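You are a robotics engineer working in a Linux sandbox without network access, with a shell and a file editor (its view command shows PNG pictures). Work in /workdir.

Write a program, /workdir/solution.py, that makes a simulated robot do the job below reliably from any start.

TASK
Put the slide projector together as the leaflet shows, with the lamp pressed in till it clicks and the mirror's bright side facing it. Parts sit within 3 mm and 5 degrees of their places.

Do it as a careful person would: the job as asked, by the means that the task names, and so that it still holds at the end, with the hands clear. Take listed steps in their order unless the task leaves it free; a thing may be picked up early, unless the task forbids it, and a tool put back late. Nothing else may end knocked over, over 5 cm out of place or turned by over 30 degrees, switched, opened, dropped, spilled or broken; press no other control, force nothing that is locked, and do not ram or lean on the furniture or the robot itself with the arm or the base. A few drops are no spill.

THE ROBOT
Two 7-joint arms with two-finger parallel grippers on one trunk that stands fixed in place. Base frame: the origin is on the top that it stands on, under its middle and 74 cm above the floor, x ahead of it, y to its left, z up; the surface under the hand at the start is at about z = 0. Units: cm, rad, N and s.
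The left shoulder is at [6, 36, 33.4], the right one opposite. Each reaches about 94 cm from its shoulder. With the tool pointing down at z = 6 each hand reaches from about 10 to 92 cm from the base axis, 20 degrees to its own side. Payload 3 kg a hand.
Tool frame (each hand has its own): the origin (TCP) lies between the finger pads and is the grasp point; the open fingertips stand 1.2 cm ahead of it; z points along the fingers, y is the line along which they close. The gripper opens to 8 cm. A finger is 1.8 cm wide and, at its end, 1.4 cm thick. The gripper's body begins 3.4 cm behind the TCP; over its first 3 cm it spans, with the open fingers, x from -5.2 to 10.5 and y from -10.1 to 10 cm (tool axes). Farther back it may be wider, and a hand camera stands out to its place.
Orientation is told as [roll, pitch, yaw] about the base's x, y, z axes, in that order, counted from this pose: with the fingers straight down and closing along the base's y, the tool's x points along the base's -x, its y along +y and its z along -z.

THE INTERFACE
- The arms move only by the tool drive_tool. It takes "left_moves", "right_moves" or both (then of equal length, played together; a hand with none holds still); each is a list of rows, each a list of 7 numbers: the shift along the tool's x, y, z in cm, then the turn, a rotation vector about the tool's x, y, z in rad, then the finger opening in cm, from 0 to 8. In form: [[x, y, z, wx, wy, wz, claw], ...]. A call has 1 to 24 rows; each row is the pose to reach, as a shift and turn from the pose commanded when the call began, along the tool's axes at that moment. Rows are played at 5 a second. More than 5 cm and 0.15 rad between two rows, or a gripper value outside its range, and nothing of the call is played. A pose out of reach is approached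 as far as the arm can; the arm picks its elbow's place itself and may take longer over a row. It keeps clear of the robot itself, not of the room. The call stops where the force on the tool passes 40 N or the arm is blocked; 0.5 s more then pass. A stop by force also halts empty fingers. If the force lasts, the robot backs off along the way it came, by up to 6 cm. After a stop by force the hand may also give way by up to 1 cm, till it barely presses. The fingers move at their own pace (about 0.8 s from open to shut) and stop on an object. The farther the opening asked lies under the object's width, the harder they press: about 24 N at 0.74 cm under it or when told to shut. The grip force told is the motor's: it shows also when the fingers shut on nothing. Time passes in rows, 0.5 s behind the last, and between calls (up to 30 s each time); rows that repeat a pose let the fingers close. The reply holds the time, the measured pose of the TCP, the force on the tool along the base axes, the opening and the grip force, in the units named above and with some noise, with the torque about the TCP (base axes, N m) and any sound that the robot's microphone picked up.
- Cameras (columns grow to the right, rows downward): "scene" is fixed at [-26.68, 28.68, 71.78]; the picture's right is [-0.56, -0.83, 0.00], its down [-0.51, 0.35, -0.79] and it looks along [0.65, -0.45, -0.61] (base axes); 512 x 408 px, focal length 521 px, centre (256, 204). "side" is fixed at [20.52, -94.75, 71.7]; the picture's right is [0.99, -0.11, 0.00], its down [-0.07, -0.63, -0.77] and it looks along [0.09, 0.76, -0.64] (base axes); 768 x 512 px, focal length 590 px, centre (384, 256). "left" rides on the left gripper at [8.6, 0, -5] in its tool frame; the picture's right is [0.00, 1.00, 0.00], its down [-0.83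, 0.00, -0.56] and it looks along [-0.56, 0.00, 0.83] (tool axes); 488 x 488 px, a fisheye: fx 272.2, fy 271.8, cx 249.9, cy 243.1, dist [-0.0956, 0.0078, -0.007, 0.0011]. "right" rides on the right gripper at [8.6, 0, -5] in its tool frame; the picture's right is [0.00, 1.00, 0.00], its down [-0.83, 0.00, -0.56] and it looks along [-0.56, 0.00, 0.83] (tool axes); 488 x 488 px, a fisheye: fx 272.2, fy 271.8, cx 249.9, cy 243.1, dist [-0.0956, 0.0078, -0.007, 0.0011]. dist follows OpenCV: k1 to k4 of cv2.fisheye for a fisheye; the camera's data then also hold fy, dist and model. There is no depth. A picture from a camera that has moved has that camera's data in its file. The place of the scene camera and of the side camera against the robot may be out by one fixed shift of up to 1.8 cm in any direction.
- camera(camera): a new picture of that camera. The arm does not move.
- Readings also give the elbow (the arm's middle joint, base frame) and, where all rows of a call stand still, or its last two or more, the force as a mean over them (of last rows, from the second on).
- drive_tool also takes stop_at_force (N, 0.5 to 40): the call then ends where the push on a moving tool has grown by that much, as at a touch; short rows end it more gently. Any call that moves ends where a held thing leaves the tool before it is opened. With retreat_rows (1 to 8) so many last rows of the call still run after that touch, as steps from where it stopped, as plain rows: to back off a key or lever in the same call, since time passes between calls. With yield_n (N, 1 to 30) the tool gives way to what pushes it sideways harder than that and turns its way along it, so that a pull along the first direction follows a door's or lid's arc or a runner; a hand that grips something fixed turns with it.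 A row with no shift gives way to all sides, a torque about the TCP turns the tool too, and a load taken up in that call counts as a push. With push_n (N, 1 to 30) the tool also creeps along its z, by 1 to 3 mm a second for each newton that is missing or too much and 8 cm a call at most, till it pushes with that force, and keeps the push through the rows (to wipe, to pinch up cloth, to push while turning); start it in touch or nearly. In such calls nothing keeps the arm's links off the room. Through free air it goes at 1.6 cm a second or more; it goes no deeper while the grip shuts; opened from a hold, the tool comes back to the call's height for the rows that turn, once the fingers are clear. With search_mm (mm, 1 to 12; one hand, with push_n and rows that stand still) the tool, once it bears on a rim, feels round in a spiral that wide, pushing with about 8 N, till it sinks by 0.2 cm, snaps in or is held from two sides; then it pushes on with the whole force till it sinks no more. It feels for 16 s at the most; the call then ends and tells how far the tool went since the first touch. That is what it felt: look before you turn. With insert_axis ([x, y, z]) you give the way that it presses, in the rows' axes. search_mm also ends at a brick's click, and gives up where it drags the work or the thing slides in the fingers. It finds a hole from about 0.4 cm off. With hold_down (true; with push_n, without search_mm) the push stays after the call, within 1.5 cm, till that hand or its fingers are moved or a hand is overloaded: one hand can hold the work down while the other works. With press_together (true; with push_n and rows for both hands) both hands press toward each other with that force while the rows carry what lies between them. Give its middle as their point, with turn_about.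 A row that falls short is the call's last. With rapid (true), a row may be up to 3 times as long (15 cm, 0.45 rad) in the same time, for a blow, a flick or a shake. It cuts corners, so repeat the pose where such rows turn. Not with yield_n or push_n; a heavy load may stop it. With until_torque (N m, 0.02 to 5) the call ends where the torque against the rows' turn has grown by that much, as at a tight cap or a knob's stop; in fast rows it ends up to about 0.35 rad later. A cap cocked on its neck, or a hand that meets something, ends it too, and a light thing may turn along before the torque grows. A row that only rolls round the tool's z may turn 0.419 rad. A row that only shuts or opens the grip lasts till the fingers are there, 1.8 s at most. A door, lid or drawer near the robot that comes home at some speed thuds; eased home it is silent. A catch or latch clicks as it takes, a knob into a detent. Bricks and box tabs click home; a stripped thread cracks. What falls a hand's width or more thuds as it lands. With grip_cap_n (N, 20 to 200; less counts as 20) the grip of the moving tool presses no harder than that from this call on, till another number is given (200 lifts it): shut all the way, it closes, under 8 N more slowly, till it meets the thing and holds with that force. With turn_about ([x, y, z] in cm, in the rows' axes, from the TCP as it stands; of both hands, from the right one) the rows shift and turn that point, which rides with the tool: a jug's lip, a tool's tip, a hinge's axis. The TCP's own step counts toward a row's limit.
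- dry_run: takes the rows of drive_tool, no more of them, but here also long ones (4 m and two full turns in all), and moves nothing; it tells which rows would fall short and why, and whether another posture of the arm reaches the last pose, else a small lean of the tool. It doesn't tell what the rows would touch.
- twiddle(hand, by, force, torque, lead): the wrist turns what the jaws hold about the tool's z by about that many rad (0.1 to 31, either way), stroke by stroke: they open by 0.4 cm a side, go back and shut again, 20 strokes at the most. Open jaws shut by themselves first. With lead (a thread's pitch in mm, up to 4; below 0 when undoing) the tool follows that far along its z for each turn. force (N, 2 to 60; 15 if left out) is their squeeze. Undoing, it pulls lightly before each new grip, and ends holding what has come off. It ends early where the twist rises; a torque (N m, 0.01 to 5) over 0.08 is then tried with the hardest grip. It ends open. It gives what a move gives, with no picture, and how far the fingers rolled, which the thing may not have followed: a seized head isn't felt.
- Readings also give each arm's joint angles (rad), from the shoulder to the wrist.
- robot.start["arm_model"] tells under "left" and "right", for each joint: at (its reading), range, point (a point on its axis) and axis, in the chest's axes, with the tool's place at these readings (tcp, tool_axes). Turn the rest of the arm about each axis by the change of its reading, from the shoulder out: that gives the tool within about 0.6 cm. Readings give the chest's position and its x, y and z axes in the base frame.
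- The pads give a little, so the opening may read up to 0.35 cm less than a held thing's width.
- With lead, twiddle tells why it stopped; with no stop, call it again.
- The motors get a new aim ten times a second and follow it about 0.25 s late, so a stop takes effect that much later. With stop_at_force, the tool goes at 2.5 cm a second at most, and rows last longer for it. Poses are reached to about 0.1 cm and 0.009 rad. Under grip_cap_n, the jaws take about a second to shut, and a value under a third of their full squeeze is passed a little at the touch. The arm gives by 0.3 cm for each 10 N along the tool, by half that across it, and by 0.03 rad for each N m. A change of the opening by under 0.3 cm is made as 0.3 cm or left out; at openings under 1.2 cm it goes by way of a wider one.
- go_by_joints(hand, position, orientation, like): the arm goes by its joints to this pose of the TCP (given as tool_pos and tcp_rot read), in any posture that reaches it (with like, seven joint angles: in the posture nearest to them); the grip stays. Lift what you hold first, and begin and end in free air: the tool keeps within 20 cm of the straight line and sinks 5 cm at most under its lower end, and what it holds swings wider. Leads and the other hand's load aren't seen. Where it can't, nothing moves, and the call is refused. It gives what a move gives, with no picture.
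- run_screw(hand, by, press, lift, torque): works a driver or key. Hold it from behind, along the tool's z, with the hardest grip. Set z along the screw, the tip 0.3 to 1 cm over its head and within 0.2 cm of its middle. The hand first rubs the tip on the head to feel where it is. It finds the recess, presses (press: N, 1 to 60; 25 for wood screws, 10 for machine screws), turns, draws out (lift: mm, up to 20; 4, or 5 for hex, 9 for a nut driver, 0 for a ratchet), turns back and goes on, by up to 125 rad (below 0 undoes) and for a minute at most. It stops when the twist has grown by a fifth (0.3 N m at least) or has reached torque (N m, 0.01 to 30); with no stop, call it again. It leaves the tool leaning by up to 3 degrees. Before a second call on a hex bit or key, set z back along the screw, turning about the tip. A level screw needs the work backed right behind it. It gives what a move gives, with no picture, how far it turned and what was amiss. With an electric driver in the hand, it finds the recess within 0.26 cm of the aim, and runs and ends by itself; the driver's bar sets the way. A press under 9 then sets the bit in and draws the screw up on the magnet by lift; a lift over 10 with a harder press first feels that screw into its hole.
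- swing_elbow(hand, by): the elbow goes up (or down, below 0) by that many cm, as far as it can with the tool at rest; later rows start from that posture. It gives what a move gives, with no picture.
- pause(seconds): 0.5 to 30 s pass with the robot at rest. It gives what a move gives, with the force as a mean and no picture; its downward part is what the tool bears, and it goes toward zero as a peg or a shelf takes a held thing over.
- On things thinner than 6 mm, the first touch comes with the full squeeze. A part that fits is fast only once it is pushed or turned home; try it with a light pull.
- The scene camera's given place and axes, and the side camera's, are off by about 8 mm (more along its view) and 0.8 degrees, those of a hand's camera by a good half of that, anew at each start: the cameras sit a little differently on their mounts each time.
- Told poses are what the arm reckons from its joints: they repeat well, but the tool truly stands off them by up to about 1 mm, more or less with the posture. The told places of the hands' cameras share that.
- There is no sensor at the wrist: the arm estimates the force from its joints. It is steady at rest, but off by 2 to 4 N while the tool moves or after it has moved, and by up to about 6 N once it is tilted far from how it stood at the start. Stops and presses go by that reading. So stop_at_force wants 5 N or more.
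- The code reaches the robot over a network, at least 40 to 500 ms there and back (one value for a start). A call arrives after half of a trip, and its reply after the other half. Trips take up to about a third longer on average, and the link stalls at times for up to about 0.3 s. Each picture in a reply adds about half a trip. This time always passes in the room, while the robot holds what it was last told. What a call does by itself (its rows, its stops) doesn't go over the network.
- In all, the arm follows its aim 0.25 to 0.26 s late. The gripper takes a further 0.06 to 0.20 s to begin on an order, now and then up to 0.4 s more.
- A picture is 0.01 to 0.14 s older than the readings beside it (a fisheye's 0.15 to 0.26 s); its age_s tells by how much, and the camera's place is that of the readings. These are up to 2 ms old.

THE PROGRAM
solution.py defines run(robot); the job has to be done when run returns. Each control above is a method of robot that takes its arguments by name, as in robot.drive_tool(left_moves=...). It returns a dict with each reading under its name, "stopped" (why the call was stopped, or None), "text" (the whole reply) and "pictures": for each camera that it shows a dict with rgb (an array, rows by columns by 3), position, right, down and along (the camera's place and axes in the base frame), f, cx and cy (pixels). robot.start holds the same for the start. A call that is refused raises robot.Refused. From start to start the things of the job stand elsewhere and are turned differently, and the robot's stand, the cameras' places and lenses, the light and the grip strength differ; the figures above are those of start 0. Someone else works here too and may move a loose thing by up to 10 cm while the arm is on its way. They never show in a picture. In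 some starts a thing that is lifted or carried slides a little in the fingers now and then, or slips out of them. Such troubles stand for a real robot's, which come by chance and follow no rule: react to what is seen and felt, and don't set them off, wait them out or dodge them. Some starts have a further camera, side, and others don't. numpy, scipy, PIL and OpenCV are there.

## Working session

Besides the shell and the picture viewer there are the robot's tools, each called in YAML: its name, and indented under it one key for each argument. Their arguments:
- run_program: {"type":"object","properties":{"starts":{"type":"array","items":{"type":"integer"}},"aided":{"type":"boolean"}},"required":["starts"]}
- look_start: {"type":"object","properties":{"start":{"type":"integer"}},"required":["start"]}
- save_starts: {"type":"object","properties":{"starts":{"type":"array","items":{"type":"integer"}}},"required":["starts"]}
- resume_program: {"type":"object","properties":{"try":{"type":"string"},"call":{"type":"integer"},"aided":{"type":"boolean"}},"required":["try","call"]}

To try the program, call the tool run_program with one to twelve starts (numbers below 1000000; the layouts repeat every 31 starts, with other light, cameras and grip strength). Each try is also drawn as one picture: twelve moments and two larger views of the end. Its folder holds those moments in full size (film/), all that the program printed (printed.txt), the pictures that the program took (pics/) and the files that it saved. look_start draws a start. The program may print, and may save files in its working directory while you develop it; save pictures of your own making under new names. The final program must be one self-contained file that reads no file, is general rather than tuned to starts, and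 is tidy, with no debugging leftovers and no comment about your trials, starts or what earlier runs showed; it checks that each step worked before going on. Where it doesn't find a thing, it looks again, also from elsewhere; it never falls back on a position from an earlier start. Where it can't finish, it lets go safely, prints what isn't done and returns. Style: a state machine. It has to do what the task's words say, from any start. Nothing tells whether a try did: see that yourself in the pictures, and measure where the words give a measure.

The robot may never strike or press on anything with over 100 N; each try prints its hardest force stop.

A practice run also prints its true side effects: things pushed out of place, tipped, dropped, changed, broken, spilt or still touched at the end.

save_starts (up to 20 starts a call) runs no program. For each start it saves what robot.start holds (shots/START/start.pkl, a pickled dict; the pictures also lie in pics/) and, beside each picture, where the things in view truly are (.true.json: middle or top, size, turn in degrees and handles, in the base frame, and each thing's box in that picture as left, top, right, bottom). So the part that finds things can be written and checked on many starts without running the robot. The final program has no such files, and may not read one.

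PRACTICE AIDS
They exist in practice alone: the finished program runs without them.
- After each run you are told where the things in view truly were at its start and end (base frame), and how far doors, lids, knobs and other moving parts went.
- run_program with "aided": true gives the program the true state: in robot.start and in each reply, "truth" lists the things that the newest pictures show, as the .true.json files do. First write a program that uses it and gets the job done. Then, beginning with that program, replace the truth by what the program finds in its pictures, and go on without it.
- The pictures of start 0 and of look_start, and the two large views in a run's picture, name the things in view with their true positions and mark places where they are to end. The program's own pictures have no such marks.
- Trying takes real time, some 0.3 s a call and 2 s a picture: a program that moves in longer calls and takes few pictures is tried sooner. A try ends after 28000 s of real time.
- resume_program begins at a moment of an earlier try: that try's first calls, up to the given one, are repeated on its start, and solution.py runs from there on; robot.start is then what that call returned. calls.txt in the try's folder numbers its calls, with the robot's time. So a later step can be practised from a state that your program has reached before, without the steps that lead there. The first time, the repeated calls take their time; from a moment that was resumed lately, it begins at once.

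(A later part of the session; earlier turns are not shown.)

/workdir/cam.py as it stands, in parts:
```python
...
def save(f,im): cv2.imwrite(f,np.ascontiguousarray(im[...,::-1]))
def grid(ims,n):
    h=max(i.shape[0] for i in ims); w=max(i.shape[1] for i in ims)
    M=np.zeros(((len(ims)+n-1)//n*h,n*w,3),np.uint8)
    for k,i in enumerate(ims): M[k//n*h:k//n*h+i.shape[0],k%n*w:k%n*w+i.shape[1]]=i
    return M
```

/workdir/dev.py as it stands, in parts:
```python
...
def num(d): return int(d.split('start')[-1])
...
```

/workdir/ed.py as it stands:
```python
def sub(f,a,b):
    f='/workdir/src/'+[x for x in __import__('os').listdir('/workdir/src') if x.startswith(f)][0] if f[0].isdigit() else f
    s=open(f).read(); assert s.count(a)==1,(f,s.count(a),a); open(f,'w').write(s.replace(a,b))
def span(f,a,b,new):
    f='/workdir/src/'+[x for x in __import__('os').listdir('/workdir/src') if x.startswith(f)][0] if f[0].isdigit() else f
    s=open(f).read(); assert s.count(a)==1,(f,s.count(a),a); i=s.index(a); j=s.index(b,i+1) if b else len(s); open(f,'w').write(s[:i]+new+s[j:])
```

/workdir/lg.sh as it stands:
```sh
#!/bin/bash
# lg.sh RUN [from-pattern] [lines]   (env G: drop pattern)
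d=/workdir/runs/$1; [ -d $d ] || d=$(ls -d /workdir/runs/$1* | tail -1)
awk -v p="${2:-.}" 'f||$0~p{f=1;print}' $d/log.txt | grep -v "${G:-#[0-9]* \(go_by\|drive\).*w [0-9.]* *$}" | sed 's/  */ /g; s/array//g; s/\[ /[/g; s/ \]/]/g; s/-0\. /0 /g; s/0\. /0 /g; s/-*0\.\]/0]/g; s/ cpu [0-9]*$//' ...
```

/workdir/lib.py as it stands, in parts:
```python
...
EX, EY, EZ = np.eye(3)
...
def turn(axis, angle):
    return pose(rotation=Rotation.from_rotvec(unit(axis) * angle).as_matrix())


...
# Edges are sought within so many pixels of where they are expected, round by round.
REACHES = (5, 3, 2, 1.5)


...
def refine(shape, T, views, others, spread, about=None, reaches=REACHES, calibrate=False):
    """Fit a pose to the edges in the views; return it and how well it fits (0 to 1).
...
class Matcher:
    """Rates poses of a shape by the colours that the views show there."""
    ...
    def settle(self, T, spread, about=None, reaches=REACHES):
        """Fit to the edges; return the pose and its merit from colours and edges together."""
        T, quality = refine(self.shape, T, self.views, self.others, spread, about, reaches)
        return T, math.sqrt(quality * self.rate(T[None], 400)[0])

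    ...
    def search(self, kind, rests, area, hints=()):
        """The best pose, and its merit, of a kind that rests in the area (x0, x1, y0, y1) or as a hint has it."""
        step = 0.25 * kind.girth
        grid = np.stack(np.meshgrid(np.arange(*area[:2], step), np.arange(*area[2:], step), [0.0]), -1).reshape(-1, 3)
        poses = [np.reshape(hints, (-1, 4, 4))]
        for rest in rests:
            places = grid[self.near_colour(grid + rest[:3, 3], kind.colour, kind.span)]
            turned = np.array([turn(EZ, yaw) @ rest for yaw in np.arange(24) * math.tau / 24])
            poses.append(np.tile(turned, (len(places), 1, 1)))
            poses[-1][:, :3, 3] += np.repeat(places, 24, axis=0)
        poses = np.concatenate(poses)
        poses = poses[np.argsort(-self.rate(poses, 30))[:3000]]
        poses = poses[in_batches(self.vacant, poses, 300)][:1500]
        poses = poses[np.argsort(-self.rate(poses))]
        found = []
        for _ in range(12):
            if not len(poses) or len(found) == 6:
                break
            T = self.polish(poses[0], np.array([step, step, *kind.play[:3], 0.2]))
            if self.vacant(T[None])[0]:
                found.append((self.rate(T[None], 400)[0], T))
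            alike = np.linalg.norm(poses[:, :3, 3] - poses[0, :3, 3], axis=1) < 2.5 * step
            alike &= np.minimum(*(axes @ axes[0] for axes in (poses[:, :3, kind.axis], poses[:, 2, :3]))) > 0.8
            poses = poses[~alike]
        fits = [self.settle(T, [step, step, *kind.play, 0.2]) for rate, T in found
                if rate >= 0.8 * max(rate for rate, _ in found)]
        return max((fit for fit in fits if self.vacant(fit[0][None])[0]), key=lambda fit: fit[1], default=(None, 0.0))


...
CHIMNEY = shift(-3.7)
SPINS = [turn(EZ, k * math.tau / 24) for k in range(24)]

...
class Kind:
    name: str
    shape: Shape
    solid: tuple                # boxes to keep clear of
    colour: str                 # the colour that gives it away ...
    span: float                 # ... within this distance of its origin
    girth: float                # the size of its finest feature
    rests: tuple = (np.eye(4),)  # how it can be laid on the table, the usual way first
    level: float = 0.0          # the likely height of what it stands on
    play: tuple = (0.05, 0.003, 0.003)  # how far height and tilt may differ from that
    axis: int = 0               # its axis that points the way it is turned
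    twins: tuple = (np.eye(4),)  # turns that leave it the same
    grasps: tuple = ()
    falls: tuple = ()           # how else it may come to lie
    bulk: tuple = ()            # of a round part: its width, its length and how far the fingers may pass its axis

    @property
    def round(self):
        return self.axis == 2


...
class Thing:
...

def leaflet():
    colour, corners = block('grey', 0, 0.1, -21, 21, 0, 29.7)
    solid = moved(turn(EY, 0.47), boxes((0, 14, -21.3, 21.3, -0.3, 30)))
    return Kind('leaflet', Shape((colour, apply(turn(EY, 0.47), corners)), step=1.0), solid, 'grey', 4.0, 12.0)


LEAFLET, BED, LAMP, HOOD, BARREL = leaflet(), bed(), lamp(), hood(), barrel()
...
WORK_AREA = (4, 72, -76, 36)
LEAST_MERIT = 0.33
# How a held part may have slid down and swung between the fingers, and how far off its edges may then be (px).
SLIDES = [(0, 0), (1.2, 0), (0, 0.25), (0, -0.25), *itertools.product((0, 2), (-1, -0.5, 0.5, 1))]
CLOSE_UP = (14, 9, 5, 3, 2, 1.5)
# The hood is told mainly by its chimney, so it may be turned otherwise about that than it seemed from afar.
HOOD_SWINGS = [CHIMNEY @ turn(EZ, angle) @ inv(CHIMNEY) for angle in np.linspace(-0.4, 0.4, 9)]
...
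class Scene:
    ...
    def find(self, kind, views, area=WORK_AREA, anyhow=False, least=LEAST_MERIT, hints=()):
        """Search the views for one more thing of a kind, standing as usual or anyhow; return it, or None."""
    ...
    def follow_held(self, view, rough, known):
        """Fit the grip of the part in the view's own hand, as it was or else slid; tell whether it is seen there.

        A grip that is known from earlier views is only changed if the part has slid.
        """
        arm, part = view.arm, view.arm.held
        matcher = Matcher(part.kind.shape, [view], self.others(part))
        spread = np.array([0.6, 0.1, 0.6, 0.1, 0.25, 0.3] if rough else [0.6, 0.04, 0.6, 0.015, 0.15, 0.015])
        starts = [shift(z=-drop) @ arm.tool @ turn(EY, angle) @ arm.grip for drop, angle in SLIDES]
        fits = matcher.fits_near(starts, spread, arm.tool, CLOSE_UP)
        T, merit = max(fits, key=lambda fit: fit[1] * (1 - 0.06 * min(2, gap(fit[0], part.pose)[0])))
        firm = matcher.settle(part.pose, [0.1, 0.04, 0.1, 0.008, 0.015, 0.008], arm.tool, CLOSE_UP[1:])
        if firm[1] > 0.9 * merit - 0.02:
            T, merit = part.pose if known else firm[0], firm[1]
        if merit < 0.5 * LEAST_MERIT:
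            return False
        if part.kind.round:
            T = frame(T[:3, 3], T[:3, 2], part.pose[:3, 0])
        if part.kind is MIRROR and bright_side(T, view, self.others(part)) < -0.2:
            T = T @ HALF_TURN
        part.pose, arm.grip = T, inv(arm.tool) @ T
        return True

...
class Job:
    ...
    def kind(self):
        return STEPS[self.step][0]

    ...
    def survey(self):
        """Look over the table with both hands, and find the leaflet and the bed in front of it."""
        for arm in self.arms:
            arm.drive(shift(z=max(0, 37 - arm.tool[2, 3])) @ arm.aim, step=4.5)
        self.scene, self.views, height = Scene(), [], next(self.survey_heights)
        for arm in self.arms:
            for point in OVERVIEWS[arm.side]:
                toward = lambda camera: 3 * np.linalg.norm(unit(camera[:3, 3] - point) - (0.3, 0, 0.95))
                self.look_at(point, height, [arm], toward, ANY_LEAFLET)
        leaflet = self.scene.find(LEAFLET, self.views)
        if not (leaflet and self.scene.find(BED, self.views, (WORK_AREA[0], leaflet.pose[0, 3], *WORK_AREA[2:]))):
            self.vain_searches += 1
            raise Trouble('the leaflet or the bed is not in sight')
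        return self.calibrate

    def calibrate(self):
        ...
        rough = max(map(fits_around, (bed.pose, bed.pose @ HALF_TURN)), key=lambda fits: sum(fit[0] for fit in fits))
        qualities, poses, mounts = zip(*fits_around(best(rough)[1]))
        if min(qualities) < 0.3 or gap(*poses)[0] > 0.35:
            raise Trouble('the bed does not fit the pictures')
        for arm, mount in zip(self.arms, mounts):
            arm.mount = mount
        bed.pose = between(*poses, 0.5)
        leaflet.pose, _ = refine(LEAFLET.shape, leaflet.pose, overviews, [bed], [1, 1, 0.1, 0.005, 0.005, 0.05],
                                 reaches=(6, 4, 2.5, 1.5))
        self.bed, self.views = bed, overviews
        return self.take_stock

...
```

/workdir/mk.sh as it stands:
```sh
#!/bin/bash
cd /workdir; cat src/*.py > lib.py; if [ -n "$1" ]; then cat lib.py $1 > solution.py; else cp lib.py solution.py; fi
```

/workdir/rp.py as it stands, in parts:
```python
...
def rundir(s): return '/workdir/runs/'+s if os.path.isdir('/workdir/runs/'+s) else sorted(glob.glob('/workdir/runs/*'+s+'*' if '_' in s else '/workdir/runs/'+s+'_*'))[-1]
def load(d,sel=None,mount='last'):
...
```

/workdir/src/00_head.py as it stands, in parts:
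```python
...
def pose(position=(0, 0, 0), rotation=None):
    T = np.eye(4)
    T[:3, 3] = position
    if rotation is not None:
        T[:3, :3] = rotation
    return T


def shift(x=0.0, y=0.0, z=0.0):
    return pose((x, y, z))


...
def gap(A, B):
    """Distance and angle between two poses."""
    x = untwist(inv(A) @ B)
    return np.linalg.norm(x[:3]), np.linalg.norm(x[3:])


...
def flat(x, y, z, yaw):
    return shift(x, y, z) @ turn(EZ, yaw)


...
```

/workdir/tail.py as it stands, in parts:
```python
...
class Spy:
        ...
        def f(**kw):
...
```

run_program:
  starts: [123,126,131,124]
  aided: true

```text
start 123: the program ran to its end; ended at 723 s after 370 calls; force stops 0; side effects: none; picture: runs/037_start123/film.png
truly, at the start (base frame, cm): lamp mirror middle [41.5, 11.1, 4.3], turned -97.0 degrees; condenser lens middle [40.5, 3.2, 4.3], turned -97.0 degrees; heat filter middle [32.6, 12.2, 4.3], turned -97.0 degrees; condenser lens middle [31.6, 4.3, 4.3], turned -97.0 degrees; slide carrier middle [22.7, 5.3, 4.3], turned -97.0 degrees; lens barrel middle [23.6, -42.9, 2.9], turned 132.0 degrees; lamp hood middle [38.3, -52.9, 5.9], turned -132.0 degrees; projector lamp middle [32.5, -3.1, 1.3], turned -89.0 degrees; projector leaflet middle [60.5, -22.7, 13.3], turned -88.0 degrees; projector glass board middle [32.1, 8.2, 1.1], turned -97.0 degrees; projector hood board middle [32.0, -51.0, 1.7], turned -88.0 degrees; projector bed middle [33.7, -20.0, 2.9], turned -90.0 degrees
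truly, at the end (base frame, cm): lamp mirror middle [33.6, -7.8, 5.9], turned -90.0 degrees; condenser lens middle [33.6, -15.2, 5.9], turned -90.0 degrees; heat filter middle [33.7, -18.7, 5.9], turned -90.0 degrees; condenser lens middle [33.6, -22.2, 5.9], turned -90.0 degrees; slide carrier middle [33.7, -26.2, 5.9], turned -90.0 degrees; lens barrel middle [33.7, -31.9, 5.4], turned -90.0 degrees; lamp hood middle [33.7, -15.1, 7.5], turned -90.0 degrees; projector lamp middle [33.7, -11.4, 5.8], turned 117.0 degrees
truly, parts that move: record player platter turns from 0 (shut) to 360 (open) degrees: -0 at the start, -0 to -0 on the way, -0 at the end
survey: the leaflet or the bed is not in sight
lamp: fitted
mirror: fitted
condenser: fitted
condenser: fitted
heat filter: fitted
hood: the lift was stopped
hood: fitted
slide carrier: fitted
lens barrel: fitted
The projector is assembled.

start 126: the program ran to its end; ended at 817 s after 387 calls; force stops 0; side effects: none; picture: runs/037_start126/film.png
truly, at the start (base frame, cm): lamp mirror middle [40.0, 7.2, 4.3], turned -88.0 degrees; condenser lens middle [40.3, -0.8, 4.3], turned -88.0 degrees; heat filter middle [31.0, 6.8, 4.3], turned -88.0 degrees; condenser lens middle [31.3, -1.1, 4.3], turned -88.0 degrees; slide carrier middle [22.3, -1.5, 4.3], turned -88.0 degrees; lens barrel middle [19.2, -32.3, 2.1], turned 46.0 degrees; lamp hood middle [41.4, -65.9, 5.8], turned -60.0 degrees; projector lamp middle [17.0, 23.6, 1.3], turned -72.0 degrees; projector leaflet middle [60.0, -26.9, 13.3], turned -90.0 degrees; projector glass board middle [31.2, 2.8, 1.1], turned -88.0 degrees; projector bed middle [33.7, -25.0, 2.9], turned -90.0 degrees
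truly, at the end (base frame, cm): lamp mirror middle [33.7, -12.8, 5.9], turned -90.0 degrees; condenser lens middle [33.7, -20.2, 5.9], turned -90.0 degrees; heat filter middle [33.7, -23.7, 5.9], turned -90.0 degrees; condenser lens middle [33.7, -27.2, 5.9], turned -90.0 degrees; slide carrier middle [33.7, -31.2, 5.9], turned -90.0 degrees; lens barrel middle [33.7, -36.9, 5.4], turned -90.0 degrees; lamp hood middle [33.7, -20.1, 7.5], turned -90.0 degrees; projector lamp middle [33.7, -16.4, 5.8], turned -146.0 degrees
truly, parts that move: record player platter turns from 0 (shut) to 360 (open) degrees: -0 at the start, -0 to -0 on the way, -0 at the end
lamp: fitted
mirror: it lies otherwise than planned for
mirror: fitted
condenser: fitted
condenser: fitted
heat filter: fitted
hood: fitted
slide carrier: fitted
lens barrel: the jaws missed it
lens barrel: fitted
The projector is assembled.

start 131: the program ran to its end; ended at 754 s after 389 calls; force stops 0; side effects: none; picture: runs/037_start131/film.png
truly, at the start (base frame, cm): lamp mirror middle [42.7, 16.5, 4.3], turned -90.0 degrees; condenser lens middle [42.7, 8.5, 4.3], turned -90.0 degrees; heat filter middle [33.7, 16.5, 4.3], turned -90.0 degrees; condenser lens middle [33.7, 8.5, 4.3], turned -90.0 degrees; slide carrier middle [24.7, 8.5, 4.3], turned -90.0 degrees; lens barrel middle [44.2, -25.7, 2.1], turned 90.0 degrees; lamp hood middle [44.9, -54.0, 5.8], turned -15.0 degrees; projector lamp middle [48.3, 25.2, 1.3], turned 100.0 degrees; projector leaflet middle [60.1, -14.8, 13.3], turned -91.0 degrees; projector glass board middle [33.7, 12.5, 1.1], turned -90.0 degrees; projector bed middle [33.7, -15.0, 2.9], turned -90.0 degrees; projector hood board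 middle [31.5, -47.0, 1.7], turned -97.0 degrees
truly, at the end (base frame, cm): lamp mirror middle [33.7, -2.8, 5.9], turned -90.0 degrees; condenser lens middle [33.7, -10.2, 5.9], turned -90.0 degrees; heat filter middle [33.7, -13.7, 5.9], turned -90.0 degrees; condenser lens middle [33.6, -17.2, 5.9], turned -90.0 degrees; slide carrier middle [33.7, -21.2, 5.9], turned -90.0 degrees; lens barrel middle [33.8, -26.9, 5.4], turned -90.0 degrees; lamp hood middle [33.7, -10.1, 7.5], turned -90.0 degrees; projector lamp middle [33.7, -6.4, 5.8], turned 15.0 degrees
survey: the leaflet or the bed is not in sight
lamp: fitted
mirror: fitted
condenser: fitted
condenser: fitted
heat filter: fitted
hood: fitted
slide carrier: fitted
lens barrel: the hand met something on its way down
lens barrel: the hand met something on its way down
lens barrel: the hand met something on its way down
lens barrel: the hand met something on its way down
lens barrel: the hand met something on its way down
lens barrel: fitted
The projector is assembled.

start 124: the program ran to its end; ended at 861 s after 476 calls; force stops 0; side effects: none; picture: runs/037_start124/film.png
truly, at the start (base frame, cm): lamp mirror middle [34.5, 12.5, 4.3], turned -85.0 degrees; condenser lens middle [35.2, 4.5, 4.3], turned -85.0 degrees; heat filter middle [25.6, 11.7, 4.3], turned -85.0 degrees; condenser lens middle [26.3, 3.7, 4.3], turned -85.0 degrees; slide carrier middle [17.3, 2.9, 4.3], turned -85.0 degrees; lens barrel middle [34.6, -40.3, 2.9], turned 0.0 degrees; lamp hood middle [39.7, -53.9, 5.8], turned -161.0 degrees; projector lamp middle [43.3, 9.4, 1.3], turned -129.0 degrees; projector leaflet middle [55.5, -21.5, 13.3], turned -91.0 degrees; projector hood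 board middle [28.5, -47.5, 1.7], turned -91.0 degrees; projector bed middle [28.7, -20.0, 2.9], turned -90.0 degrees; record player platter middle [93.5, 31.0, 12.7], turned to -0.0 degrees (shut 0.0, open 360.0)
truly, at the end (base frame, cm): lamp mirror middle [28.7, -7.8, 5.9], turned -90.0 degrees; condenser lens middle [28.6, -22.2, 5.9], turned -90.0 degrees; heat filter middle [28.6, -18.7, 5.9], turned -90.0 degrees; condenser lens middle [28.7, -15.2, 5.9], turned -90.0 degrees; slide carrier middle [28.6, -26.2, 5.9], turned -90.0 degrees; lens barrel middle [28.6, -31.9, 5.4], turned -90.0 degrees; lamp hood middle [28.7, -15.2, 7.5], turned -90.0 degrees; projector lamp middle [28.7, -11.4, 5.8], turned 0.0 degrees
truly, parts that move: record player platter turns from 0 (shut) to 360 (open) degrees: -0 at the start, -0 to -0 on the way, -0 at the end
lamp: it hung badly and was laid down
lamp: fitted
mirror: fitted
condenser: fitted
condenser: fitted
heat filter: fitted
hood: fitted
slide carrier: fitted
lens barrel: it has shifted in the fingers
lens barrel: it does not go in
lens barrel: it does not sit in its place
lens barrel: it has shifted in the fingers
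lens barrel: it does not go in
lens barrel: fitted
The projector is assembled.
```

```bash
cd /workdir; for s in 123 131; do ./lg.sh 037_start$s . 22 | grep -v "^ view"; echo ---; done; G=zzzz ./lg.sh 037_start131 "^choose lens barrel" 75 | grep -v "go_by"
```

```text
survey lamp
 search leaflet 0.27 (([49.54, -21.91, 0.01]), ([1. , -0.05, 0])) 1s
TROUBLE the leaflet or the bed is not in sight
recover lamp
survey lamp
 search leaflet 0.56 (([50.68, -22.31, -0.01]), ([1. , 0.04, 0])) 1s
 search bed 0.40 (([33.23, -19.74, 0.02]), ([0.01, -1. , 0])) 3s
calibrate lamp
---
survey lamp
 search leaflet 0.31 (([50.46, -16.6 , 0.03]), ([1. , 0.05, 0])) 2s
TROUBLE the leaflet or the bed is not in sight
recover lamp
survey lamp
 search leaflet 0.45 (([70.44, -4.83, 0.01]), ([-0.08, -1. , 0])) 1s
 search bed 0.39 (([34.18, -14.84, -0.03]), ([-0., 1., 0])) 3s
calibrate lamp
---
choose lens barrel
 move lens barrel right relay w 4.75 rough [-0.34 -0.02 -1.07] [0.82 0.17 0.55] take [44.18 -26.89 2.4] [-0.17 0.55 -0.82] 5.7 put [58.77 -47.74 2.49] [-0.51 0.27 -0.82] 5.75
approach lens barrel
 #280 drive r t529 [46.02 -32.94 13.46] F [2. 1. 0] w 5.66 
 #281 drive r t530 [46.02 -32.94 13.46] F [2. 1. 0] w 5.66 
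 view 42
 follow lens barrel True 0.61 0.60 [44.16 -25.74 2.16] tilt 0.00 moved 0.13 0.01
grasp lens barrel
 #284 drive r t532 [46.02 -32.97 13.62] F [2. 0 0] w 5.66 
 #285 drive r t537 [44.54 -27.91 6.08] F [1. 0 0] w 5.66 TOUCH 
 #286 drive r t540 [46.11 -32.89 13.58] F [1. 0 0] w 5.66 
TROUBLE the hand met something on its way down
recover lens barrel
 #287 drive r t541 [46.09 -32.92 14.75] F [2. 1. 0] w 5.66 
choose lens barrel
 move lens barrel right relay w 4.5 rough [-0.32 -0.01 -2.55] [0.77 0.1 0.63] take [44.16 -28.3 2.48] [-0.09 0.64 -0.77] 6.3 put [59.81 -48.8 2.47] [-0.52 0.38 -0.77] 5.5
approach lens barrel
 #289 drive r t549 [44.71 -32.02 14.86] F [2. 1. 0] w 6.27 
 #290 drive r t550 [44.71 -32.02 14.86] F [2. 1. 0] w 6.27 
 view 43
 follow lens barrel True 0.62 0.62 [44.15 -25.77 2.15] tilt 0.00 moved 0.03 0.00
grasp lens barrel
 #293 drive r t552 [44.71 -32.02 14.86] F [2. 1. 0] w 6.27 
 #294 drive r t558 [44.27 -28.5 5.06] F [2. -1. -1.] w 6.27 TOUCH 
 #295 drive r t560 [44.66 -32.06 14.83] F [2. 0 1.] w 6.27 
TROUBLE the hand met something on its way down
recover lens barrel
choose lens barrel
 move lens barrel right relay w 4.5 rough [-0.73 -0.01 -1.03] [0.73 0.08 0.68] take [44.15 -26.8 2.88] [-0.07 0.68 -0.73] 6.3 put [58.74 -47.73 2.88] [-0.54 0.43 -0.73] 5.5
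approach lens barrel
 #297 drive r t568 [44.57 -30.84 15.12] F [2. 0 0] w 6.27 
 #298 drive r t569 [44.57 -30.84 15.12] F [2. 0 0] w 6.27 
 view 44
 follow lens barrel True 0.65 0.64 [44.16 -25.76 2.15] tilt 0.00 moved 0.02 0.00
grasp lens barrel
 #301 drive r t571 [44.57 -30.84 15.12] F [2. 0 0] w 6.27 
 #302 drive r t577 [44.18 -26.84 4.87] F [2. 1. 1.] w 6.27 
 #303 drive r t578 [44.19 -26.77 4.36] F [2. 0 1.] w 6.27 TOUCH 
 #304 drive r t581 [44.58 -30.84 15.11] F [2. 0 0] w 6.27 
TROUBLE the hand met something on its way down
recover lens barrel
choose lens barrel
 move lens barrel right relay w 4.25 rough [-0.31 -0.03 -0.84] [0.59 0.04 0.8] take [44.18 -26.6 2.46] [-0.03 0.8 -0.59] 6.0 put [58.61 -47.58 2.46] [-0.59 0.54 -0.59] 5.25
approach lens barrel
 #306 drive r t589 [44.42 -31.55 14.32] F [1. 0 0] w 5.95 
 #307 drive r t590 [44.41 -31.55 14.32] F [1. 0 0] w 5.95 
 view 45
 follow lens barrel True 0.61 0.58 [44.12 -25.75 2.15] tilt 0.00 moved 0.05 0.00
grasp lens barrel
 #310 drive r t592 [44.33 -31.5 14.32] F [1. 0 0] w 5.95 
 #311 drive r t597 [44.32 -26.84 5.06] F [1. 1. -2.] w 5.95 TOUCH 
 #312 drive r t600 [44.31 -31.63 14.24] F [2. 2. 0] w 5.95 
TROUBLE the hand met something on its way down
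recover lens barrel
choose lens barrel
 move lens barrel right relay w 5.25 rough [-0.42 0.03 -1.49] [0.7 0.23 0.68] take [44.08 -27.24 2.57] [-0.23 0.68 -0.7] 6.2 put [59.03 -48.08 2.57] [-0.64 0.31 -0.7] 6.25
approach lens barrel
 #314 drive r t608 [46.61 -34.69 12.26] F [1. 0 -1.] w 6.27 
 #315 drive r t609 [46.61 -34.69 12.26] F [1. 0 -1.] w 6.27 
 view 46
 follow lens barrel True 0.53 0.50 [44.13 -25.76 2.15] tilt 0.00 moved 0.02 0.01
grasp lens barrel
 #318 drive r t611 [46.61 -34.7 12.26] F [2. 0 -1.] w 6.27 
```

```bash
cd /workdir; cat > e37.py <<'EOF'
from rp import *
PAL=np.array([(160,110,60),(230,200,140),(255,255,200),(200,160,0),(170,170,170),(0,0,0),(255,0,0),(0,200,0),(0,0,255),(255,0,255)],np.uint8)
d=rundir(sys.argv[1]); sel=eval(sys.argv[2]); A,V=load(d,sel,mount=None)
ims=[v.rgb.astype(np.uint8) for v in V]+[PAL[v.chance[...,:10].argmax(2)] for v in V]
save('view/sheet.png',grid([cv2.resize(i,None,fx=.8,fy=.8,interpolation=cv2.INTER_AREA) for i in ims],len(V)))
EOF
OMP_NUM_THREADS=1 python e37.py 037_start131 "[4,5,6,7]"; grep "^   bed\|search leaflet" runs/037_start131/log.txt | cut -c1-120
```

```text
      search leaflet 0.31 (array([ 50.46, -16.6 ,   0.03]), array([1.  , 0.05, 0.  ])) 2s
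      search leaflet 0.45 (array([70.44, -4.83,  0.01]), array([-0.08, -1.  , -0.  ])) 1s
   bed [ 33.68 -15.    -0.03] -1.5720 [array([ 0.46,  0.32, -0.95, -0.  ,  0.01, -0.  ]), array([ 0.09, -0.55,  0.13,  0
```

View /workdir/view/sheet.png

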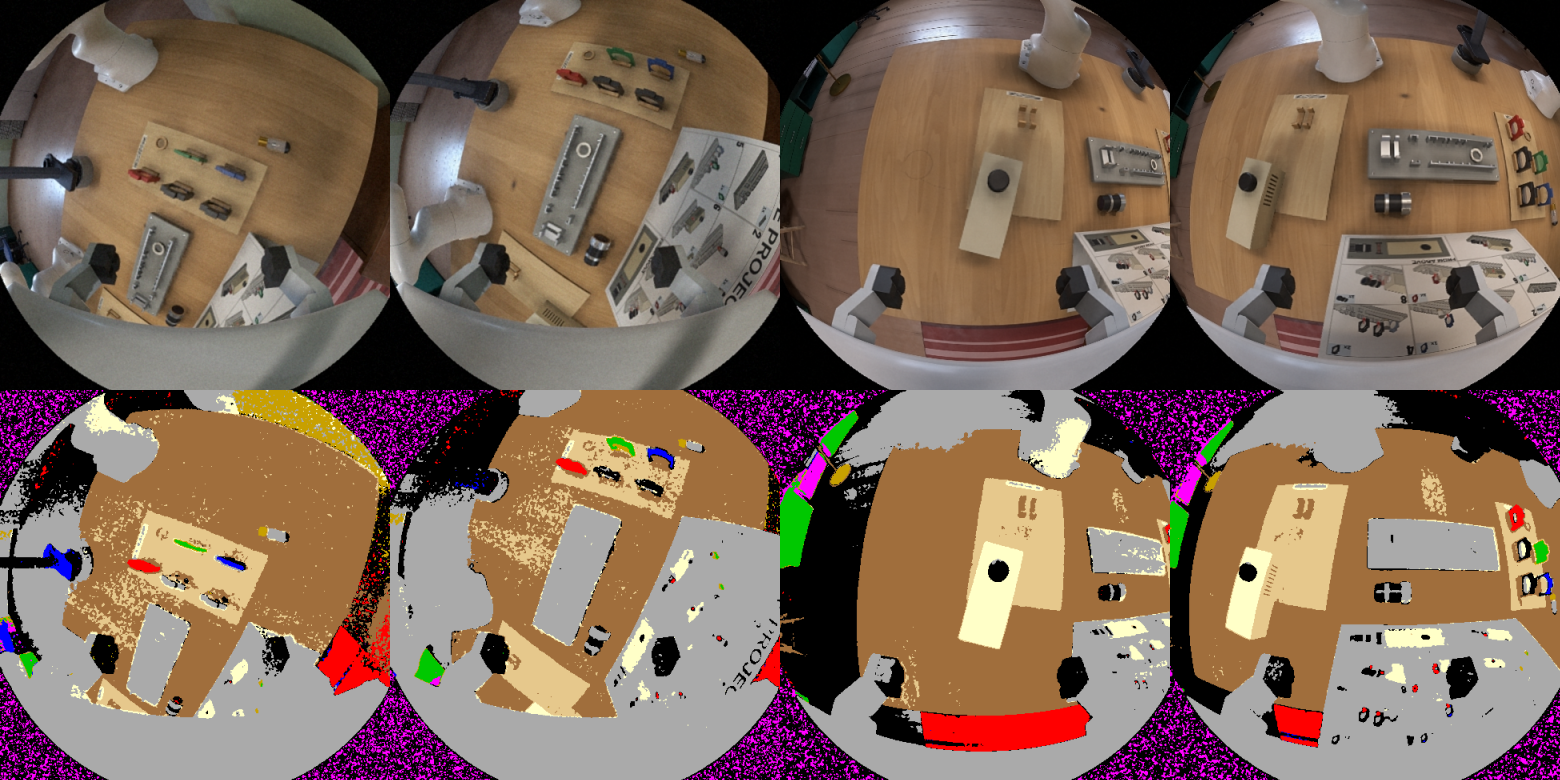

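```bash
cd /workdir; cat > e38.py <<'EOF'
# surveys: leaflet and bed search against the truth
from rp import *
import time
np.set_printoptions(precision=2,suppress=True,linewidth=200)
def surveys(pats):
  seen=set()
  for pat in pats:
    for d in sorted(glob.glob('runs/'+pat+'*')):
      fs=sorted(glob.glob(d+'/v*.pkl')); tags=[f.split('_')[-1][:-4] for f in fs]; k=0
      while k<len(fs)-3:
        if tags[k:k+4]==['survey']*4:
          A,V=load(d,range(k,k+4),mount=None)
          get=lambda n:[t for v in V for t in v.r.get('truth') or [] if t['name']==n]
          L,B=get('projector leaflet'),get('projector bed')
          if L and B and (num(d),k) not in seen:
            seen.add((num(d),k)); c=L[0]['centre']; y=math.radians(L[0].get('turn',L[0].get('yaw')))
            yield d[5:]+'/%d'%k,A,V,flat(c[0],c[1],0,y+math.pi/2)@shift(-9.65),np.array(B[0]['centre'][:2])
          k+=4
        else: k+=1
if __name__=='__main__':
  for name,A,V,TL,cb in surveys(sys.argv[1:]):
    T,m=Matcher(LEAFLET.shape,V,[]).search(LEAFLET,LEAFLET.rests,WORK_AREA)
    e=gap(T,TL); print(name,'%.2f  %.1f %.2f'%(m,*e),'BAD'*(e[0]>1.5 or e[1]>0.06 or m<0.36),flush=True)
EOF
export OMP_NUM_THREADS=1; (timeout 560 python e38.py 037 035 034 029 > o0.txt 2>&1 &  timeout 560 python e38.py 031 032 030 028 027 > o1.txt 2>&1; wait); cat o0.txt o1.txt | wc -l;  grep -h BAD o0.txt o1.txt; cat o0.txt o1.txt | awk '{print $2}' | sort -n | tr '\n' ' '; tail -3 o1.txt
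```

```text
43
    e=gap(T,TL); print(name,'%.2f  %.1f %.2f'%(m,*e),'BAD'*(e[0]>1.5 or e[1]>0.06 or m<0.36),flush=True)
 "/workdir/e38.py", (most can't print(name,'%.2f 0.43 0.43 0.45 0.46 0.47 0.48 0.49 0.50 0.50 0.50 0.50 0.51 0.51 0.52 0.53 0.54 0.54 0.54 0.54 0.55 0.55 0.55 0.56 0.56 0.57 0.57 0.57 0.58 0.58 0.60 0.61 0.61 0.61 0.62 0.62 0.63 0.63 0.68 027_start21/0 0.50  0.7 0.01 
027_start22/0 0.60  0.2 0.00 
027_start23/0 0.54  1.2 0.01 
```

```bash
cd /workdir; tail -5 o0.txt; sed -i "s/'BAD'\*(e\[0\]>1.5 or e\[1\]>0.06 or m<0.36)/'BAD'*int(e[0]>1.5 or e[1]>0.06 or m<0.36)/" e38.py; export OMP_NUM_THREADS=1; (timeout 560 python e38.py 037 035 034 029 > o0.txt 2>&1 &  timeout 560 python e38.py 031 032 030 028 027 026 025 024 023 > o1.txt 2>&1; wait); cat o0.txt o1.txt | wc -l;  grep -h BAD o0.txt o1.txt; cat o0.txt o1.txt | awk '{print $2}' | sort -n | tr '\n' ' '
```

```text
Traceback (most recent call last):
  File "/workdir/e38.py", line 23, in <module>
    e=gap(T,TL); print(name,'%.2f  %.1f %.2f'%(m,*e),'BAD'*(e[0]>1.5 or e[1]>0.06 or m<0.36),flush=True)
                                                     ~~~~~^^~~~~~~~~~~~~~~~~~~~~~~~~~~~~~~~~
TypeError: can't multiply sequence by non-int of type 'numpy.bool'
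76
037_start131/0 0.30  1.9 0.06 BAD
037_start131/4 0.43  22.2 1.63 BAD
0.30 0.43 0.43 0.43 0.43 0.45 0.45 0.46 0.47 0.48 0.48 0.49 0.50 0.50 0.50 0.50 0.50 0.50 0.51 0.51 0.51 0.51 0.52 0.52 0.52 0.52 0.53 0.53 0.53 0.53 0.54 0.54 0.54 0.54 0.54 0.54 0.55 0.55 0.55 0.55 0.55 0.55 0.56 0.56 0.56 0.57 0.57 0.57 0.57 0.57 0.57 0.57 0.57 0.58 0.58 0.58 0.58 0.59 0.60 0.61 0.61 0.61 0.61 0.61 0.61 0.61 0.62 0.62 0.62 0.63 0.63 0.63 0.63 0.63 0.66 0.68 
```

```bash
cd /workdir; cat > /tmp/p.py <<'EOF'
import sys; sys.path.insert(0,'/workdir')
from ed import *
sub('25','SPINS = [turn(EZ, k * math.tau / 24) for k in range(24)]','SPINS = tuple(turn(EZ, k * math.tau / 24) for k in range(24))')
sub('25','''    falls: tuple = ()           # how else it may come to lie
''','''    falls: tuple = ()           # how else it may come to lie
    spins: tuple = SPINS        # how it may be turned on the table
''')
sub('25','''def leaflet():
    colour''','''def leaflet():
    """It leans back, and stands to be read from the robot's side of the table."""
    colour''')
sub('25','''solid, 'grey', 4.0, 12.0)''','''solid, 'grey', 4.0, 12.0,
                spins=SPINS[-2:] + SPINS[:3])''')
sub('20','''            turned = np.array([turn(EZ, yaw) @ rest for yaw in np.arange(24) * math.tau / 24])
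            poses.append(np.tile(turned, (len(places), 1, 1)))
            poses[-1][:, :3, 3] += np.repeat(places, 24, axis=0)''','''            poses.append(np.tile(np.array(kind.spins) @ rest, (len(places), 1, 1)))
            poses[-1][:, :3, 3] += np.repeat(places, len(kind.spins), axis=0)''')
EOF
python /tmp/p.py; ./mk.sh tail.py; cat > e39.py <<'EOF'
from e38 import *
import lib
_s=Matcher.settle; MODE=[None]
def s(self,T,spread,about=None,reaches=REACHES):
    return max((_s(self,T,spread,about,r) for r in MODE[0]),key=lambda f:f[1])
Matcher.settle=s
W=(14,9,5,3,2,1.5); W2=(24,14,9,5,3,2,1.5)
for name,A,V,TL,cb in surveys(sys.argv[1:]):
    out=[]
    for MODE[0] in ([REACHES],[W],[REACHES,W]):
        T,m=Matcher(LEAFLET.shape,V,[]).search(LEAFLET,LEAFLET.rests,WORK_AREA); e=gap(T,TL)
        B,mb=Matcher(BED.shape,V,[Thing(LEAFLET,T)]).search(BED,BED.rests,(4,T[0,3],-76,36))
        out+=[m,e[0],e[1],mb,np.linalg.norm(B[:2,3]-cb)]
    print(name,*['%.2f'%x for x in out],flush=True)
EOF
export OMP_NUM_THREADS=1; (timeout 570 python e39.py 037 035 034 029 > o0.txt 2>&1 &  timeout 570 python e39.py 031 032 030 028 027  > o1.txt 2>&1; wait); grep 037 o0.txt; python - <<'EOF'
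import numpy as np
np.set_printoptions(precision=2,suppress=True,linewidth=200)
L=[l.split() for f in ('o0','o1') for l in open('/workdir/'+f+'.txt')]
X=np.array([[float(x) for x in l[1:]] for l in L]); print(len(X))
for p in (0,5,50,95,100): print(p,np.percentile(X,p,axis=0))
EOF
```

```text
037_start123/0 0.42 0.44 0.01 0.41 0.64 0.55 0.41 0.01 0.41 0.61 0.55 0.41 0.01 0.41 0.64
037_start123/4 0.50 0.86 0.00 0.42 0.31 0.50 0.86 0.00 0.42 0.26 0.50 0.86 0.00 0.42 0.31
037_start124/0 0.54 0.11 0.00 0.45 0.13 0.54 0.10 0.00 0.45 0.09 0.54 0.10 0.00 0.45 0.13
037_start126/0 0.61 0.27 0.00 0.42 0.34 0.61 0.28 0.00 0.40 0.07 0.61 0.27 0.00 0.42 0.34
037_start131/0 0.34 0.53 0.06 0.42 0.48 0.40 0.80 0.02 0.35 0.16 0.40 0.80 0.02 0.42 0.48
037_start131/4 0.40 1.16 0.00 0.39 0.35 0.44 0.68 0.01 0.37 0.98 0.44 0.68 0.01 0.39 0.35
68
0 [0.34 0.02 0.   0.37 0.05 0.4  0.02 0.   0.35 0.04 0.4  0.02 0.   0.38 0.05]
5 [0.43 0.16 0.   0.39 0.08 0.46 0.14 0.   0.38 0.07 0.48 0.16 0.   0.39 0.08]
50 [0.55 0.54 0.01 0.45 0.47 0.55 0.46 0.01 0.45 0.47 0.55 0.49 0.01 0.45 0.47]
95 [0.63 1.01 0.02 0.54 1.1  0.63 1.06 0.02 0.54 1.08 0.63 1.02 0.02 0.54 1.11]
100 [0.68 1.16 0.06 0.55 1.32 0.68 1.19 0.02 0.55 1.32 0.68 1.19 0.02 0.55 1.32]
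```

```bash
cd /workdir; cat > /tmp/p.py <<'EOF'
import sys; sys.path.insert(0,'/workdir')
from ed import *
sub('20','REACHES = (5, 3, 2, 1.5)\n','REACHES, WIDE_REACHES = (5, 3, 2, 1.5), (14, 9, 5, 3, 2, 1.5)\n')
sub('20','''        fits = [self.settle(T, [step, step, *kind.play, 0.2]) for rate, T in found
''','''        fits = [self.settle(T, [step, step, *kind.play, 0.2], reaches=kind.reaches) for rate, T in found
''')
sub('25','''    spins: tuple = SPINS        # how it may be turned on the table
''','''    spins: tuple = SPINS        # how it may be turned on the table
    reaches: tuple = REACHES    # how far its edges may be from where its colours put them
''')
sub('25','spins=SPINS[-2:] + SPINS[:3])','spins=SPINS[-2:] + SPINS[:3], reaches=WIDE_REACHES)')
sub('28','''# How a held part may have slid down and swung between the fingers, and how far off its edges may then be (px).
''','''# How a held part may have slid down and swung between the fingers.
''')
sub('28','CLOSE_UP = (14, 9, 5, 3, 2, 1.5)\n','')
sub('28','arm.tool, CLOSE_UP)','arm.tool, WIDE_REACHES)')
sub('28','CLOSE_UP[1:]','WIDE_REACHES[1:]')
sub('40','''        if not (leaflet and self.scene.find(BED, self.views, (WORK_AREA[0], leaflet.pose[0, 3], *WORK_AREA[2:]))):
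''','''        in_front = leaflet and (WORK_AREA[0], leaflet.pose[0, 3], *WORK_AREA[2:])
        if not (leaflet and self.scene.find(BED, self.views, in_front, least=0.85 * LEAST_MERIT)):
''')
EOF
python /tmp/p.py; ./mk.sh tail.py; grep -n CLOSE_UP src/*.py; cat > e40.py <<'EOF'
# leaflet after calibration
from e38 import *
for pat in sys.argv[1:]:
  for d in sorted(glob.glob('runs/'+pat+'*')):
    fs=sorted(glob.glob(d+'/v*.pkl')); tags=[f.split('_')[-1][:-4] for f in fs]
    ks=[k for k in range(len(fs)-10) if tags[k:k+10]==['survey']*4+['calibrate']*6 and tags[k+10]!='survey']
    if not ks: continue
    k=ks[0]; A,V=load(d,range(k,k+11),mount=None)
    L=[t for v in V for t in v.r.get('truth') or [] if t['name']=='projector leaflet']
    if not L: continue
    c=L[0]['centre']; y=math.radians(L[0].get('turn',L[0].get('yaw'))); TL=flat(c[0],c[1],0,y+math.pi/2)@shift(-9.65)
    T,m=Matcher(LEAFLET.shape,V[:4],[]).search(LEAFLET,LEAFLET.rests,WORK_AREA)
    A2,_=load(d,[0])
    for s in A: A[s].mount=A2[s].mount
    bed=V[10].things[1]; out=[gap(T,TL)[0]]
    for views,r in ((V[:4],(6,4,2.5,1.5)),(V[:4],WIDE_REACHES),(V[:10],WIDE_REACHES)):
        T2,q=refine(LEAFLET.shape,T,views,[bed],[1,1,0.1,0.005,0.005,0.05],reaches=r); out+=[*gap(T2,TL),q]
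    print(d[5:],*['%.3f'%x for x in out],flush=True)
EOF
export OMP_NUM_THREADS=1; (timeout 570 python e40.py 037 035 034 029 > o0.txt 2>&1 &  timeout 570 python e40.py 031 032 030 028 027  > o1.txt 2>&1; wait); grep 037 o0.txt; cat > pc.py <<'EOF'
import numpy as np
np.set_printoptions(precision=3,suppress=True,linewidth=200)
L=[l.split() for f in ('o0','o1') for l in open('/workdir/'+f+'.txt')]
X=np.array([[float(x) for x in l[1:]] for l in L]); print(len(X))
for p in (0,5,50,95,100): print(p,np.percentile(X,p,axis=0))
EOF
python pc.py
```

```text
037_start123 0.856 0.175 0.006 0.540 0.166 0.006 0.543 0.286 0.006 0.485
037_start124 0.103 0.103 0.007 0.591 0.093 0.006 0.588 0.210 0.005 0.600
037_start126 0.276 0.236 0.005 0.580 0.230 0.004 0.585 0.301 0.003 0.610
037_start131 0.679 0.100 0.009 0.563 0.096 0.009 0.563 0.276 0.008 0.591
71
0 [0.024 0.071 0.001 0.431 0.076 0.001 0.436 0.173 0.001 0.455]
5 [0.129 0.093 0.002 0.479 0.09  0.002 0.483 0.205 0.001 0.491]
50 [0.432 0.156 0.005 0.595 0.156 0.005 0.596 0.259 0.004 0.61 ]
95 [0.942 0.245 0.009 0.67  0.246 0.009 0.673 0.326 0.01  0.661]
100 [1.186 0.261 0.012 0.686 0.261 0.012 0.685 0.356 0.011 0.687]
```

```bash
cd /workdir; python - <<'EOF'
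import sys; sys.path.insert(0,'/workdir')
from ed import *
sub('40','''                                 reaches=(6, 4, 2.5, 1.5))
        self.bed, self.views''','''                                 reaches=WIDE_REACHES)
        self.bed, self.views''')
EOF
./mk.sh tail.py; ./lg.sh 037_start124 "^choose lens barrel" 135 | grep -v "^ view\|^check_grip\|^recover\|^line_up\|^carry" | sed 's/ lens barrel//' | cut -c1-150
```

```text
choose
 move right final w 4.3 [0 0 2.6] [0.97 0 -0.26] take [37.17 -40.35 2.91] [-0.24 0 -0.97] 6.1 put [28.67 -34.47 5.39] [-0.25 0.26 -0.93] 5.3
approach
 follow True 0.54 0.50 [34.55 -40.25 3.] tilt 0.05 moved 0.18 0.03
grasp
 held True 0.38 0.39 [0.06 0.05 0.09 0 0.01 0]
 held True 0.37 0.38 [0.02 0.02 0.01 0 0.01 0]
 bedfit [0.02 0]
lower
 #318 drive r t567 [28.59 -34.62 5.98] F [1. -1. 0] w 4.29 TOUCH 
 above 0.54 [-0.06 -0.04]
feel
 held True 0.26 0.32 [-0.07 0 0.02 0 0.2 0]
TROUBLE it has shifted in the fingers
 held True 0.37 0.37 [0 0 0 0 0 0]
replan
 move right relay w 4.29 [-0.07 -0.08 2.63] [1. 0 -0.04] put [54.63 11.88 2.22] [-0.04 0 -1.] 5.29
 held True 0.43 0.43 [0 0 0 0 0 0]
lower
 #337 drive r t607 [54.59 11.96 2.27] F [1. -1. 0] w 4.29 TOUCH 
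 above 0.04 [-0.04 0.07]
release
choose
 move left final w 4.3 [0 0 2.6] [0.97 0 -0.26] take [54.6 11.96 2.15] [-0.26 0 -0.97] 6.1 put [28.67 -34.47 5.39] [0 0.26 -0.97] 5.3
approach
 follow True 0.57 0.52 [51.95 11.93 2.26] tilt 0.04 moved 0.12 0.04
grasp
 held True 0.38 0.38 [-0.01 0.01 0.11 0 0.01 0]
 held True 0.35 0.35 [-0.01 0.01 0.03 0 0.01 0]
 bedfit [0.02 -0.12]
lower
 #366 drive l t661 [28.67 -34.64 6.57] F [2. 0 -2.] w 4.29 TOUCH 
 above 1.01 [0 -0.05]
feel
 held True 0.27 0.32 [0 0 0 0 0 0]
TROUBLE it does not go in
 held True 0.29 0.34 [0 0 0 0 0 0]
 bedfit [0.04 0.12]
lower
 #376 drive l t680 [28.69 -34.4 5.38] F [1. 0 1.] w 4.29 TOUCH 
 above -0.17 [0 -0.05]
feel
 held True 0.28 0.29 [0 0 0 0 0 0]
 above -0.17 [0 -0.05]
release
inspect
 sits False 0.35 0.42 [-0.01 0.05 -0.03 0 0 0] [-0.12 0.07 0.01 -0.01 0.13 0]
 follow_bed 2 [28.67 -20.04 -0.01] -1.570 same
 sits False 0.41 0.49 [-0.01 -0.01 0.18 0 0.01 0] [-0.09 0.04 0.03 0 0.13 0]
 follow_bed 3 [28.67 -20.04 -0.01] -1.570 same
 sits False 0.35 0.45 [0 0 0.14 0 0.01 0] [-0.18 0.06 0.01 0.01 0.13 0]
TROUBLE it does not sit in its place
choose
 move left final w 4.3 [0 0 2.6] [0.97 0 0.26] take [28.71 -34.46 5.23] [0 -0.13 -0.99] 6.1 put [28.67 -34.47 5.39] [0 -0.26 -0.97] 5.3
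approach
 follow True 0.37 0.22 [28.72 -31.8 5.38] tilt 0.13 moved 0.21 0.01
grasp
 held True 0.41 0.41 [0.12 0.03 -0.17 0 0.01 0]
 bedfit [0.04 -0.24]
lower
 #410 drive l t738 [28.71 -34.71 5.87] F [2. -1. 0] w 4.32 TOUCH 
 above 0.65 [-0.04 -0.06]
feel
 held True 0.21 0.33 [-0.01 0 -0.06 0 -0.17 0]
TROUBLE it has shifted in the fingers
 held True 0.39 0.39 [0 0 0 0 0 0]
replan
 move left relay w 4.32 [0.22 0.03 2.58] [0.91 0 0.41] put [49.42 11.93 1.93] [-0.41 0 -0.91] 5.32
 held True 0.41 0.41 [0 0 0 0 0 0]
lower
 #426 drive l t774 [49.44 11.92 1.99] F [2. 1. 0] w 4.32 TOUCH 
 above 0.07 [0.02 0]
release
choose
 move left final w 4.3 [0 0 2.6] [0.97 0 -0.26] take [49.4 11.96 2.15] [0.26 0 -0.97] 6.1 put [28.67 -34.47 5.39] [0 0.26 -0.97] 5.3
approach
 follow True 0.54 0.51 [52.1 11.93 2.14] tilt 0.00 moved 0.10 0.01
grasp
 held True 0.37 0.38 [-0.01 0.02 -0.07 0 -0.01 0]
 held True 0.34 0.35 [0 0 -0.01 0 0 0]
 bedfit [0.02 0.24]
lower
 #452 drive l t822 [28.73 -34.31 6.27] F [2. -4. -3.] w 4.32 TOUCH 
 above 1.00 [0.09 -0.09]
feel
```

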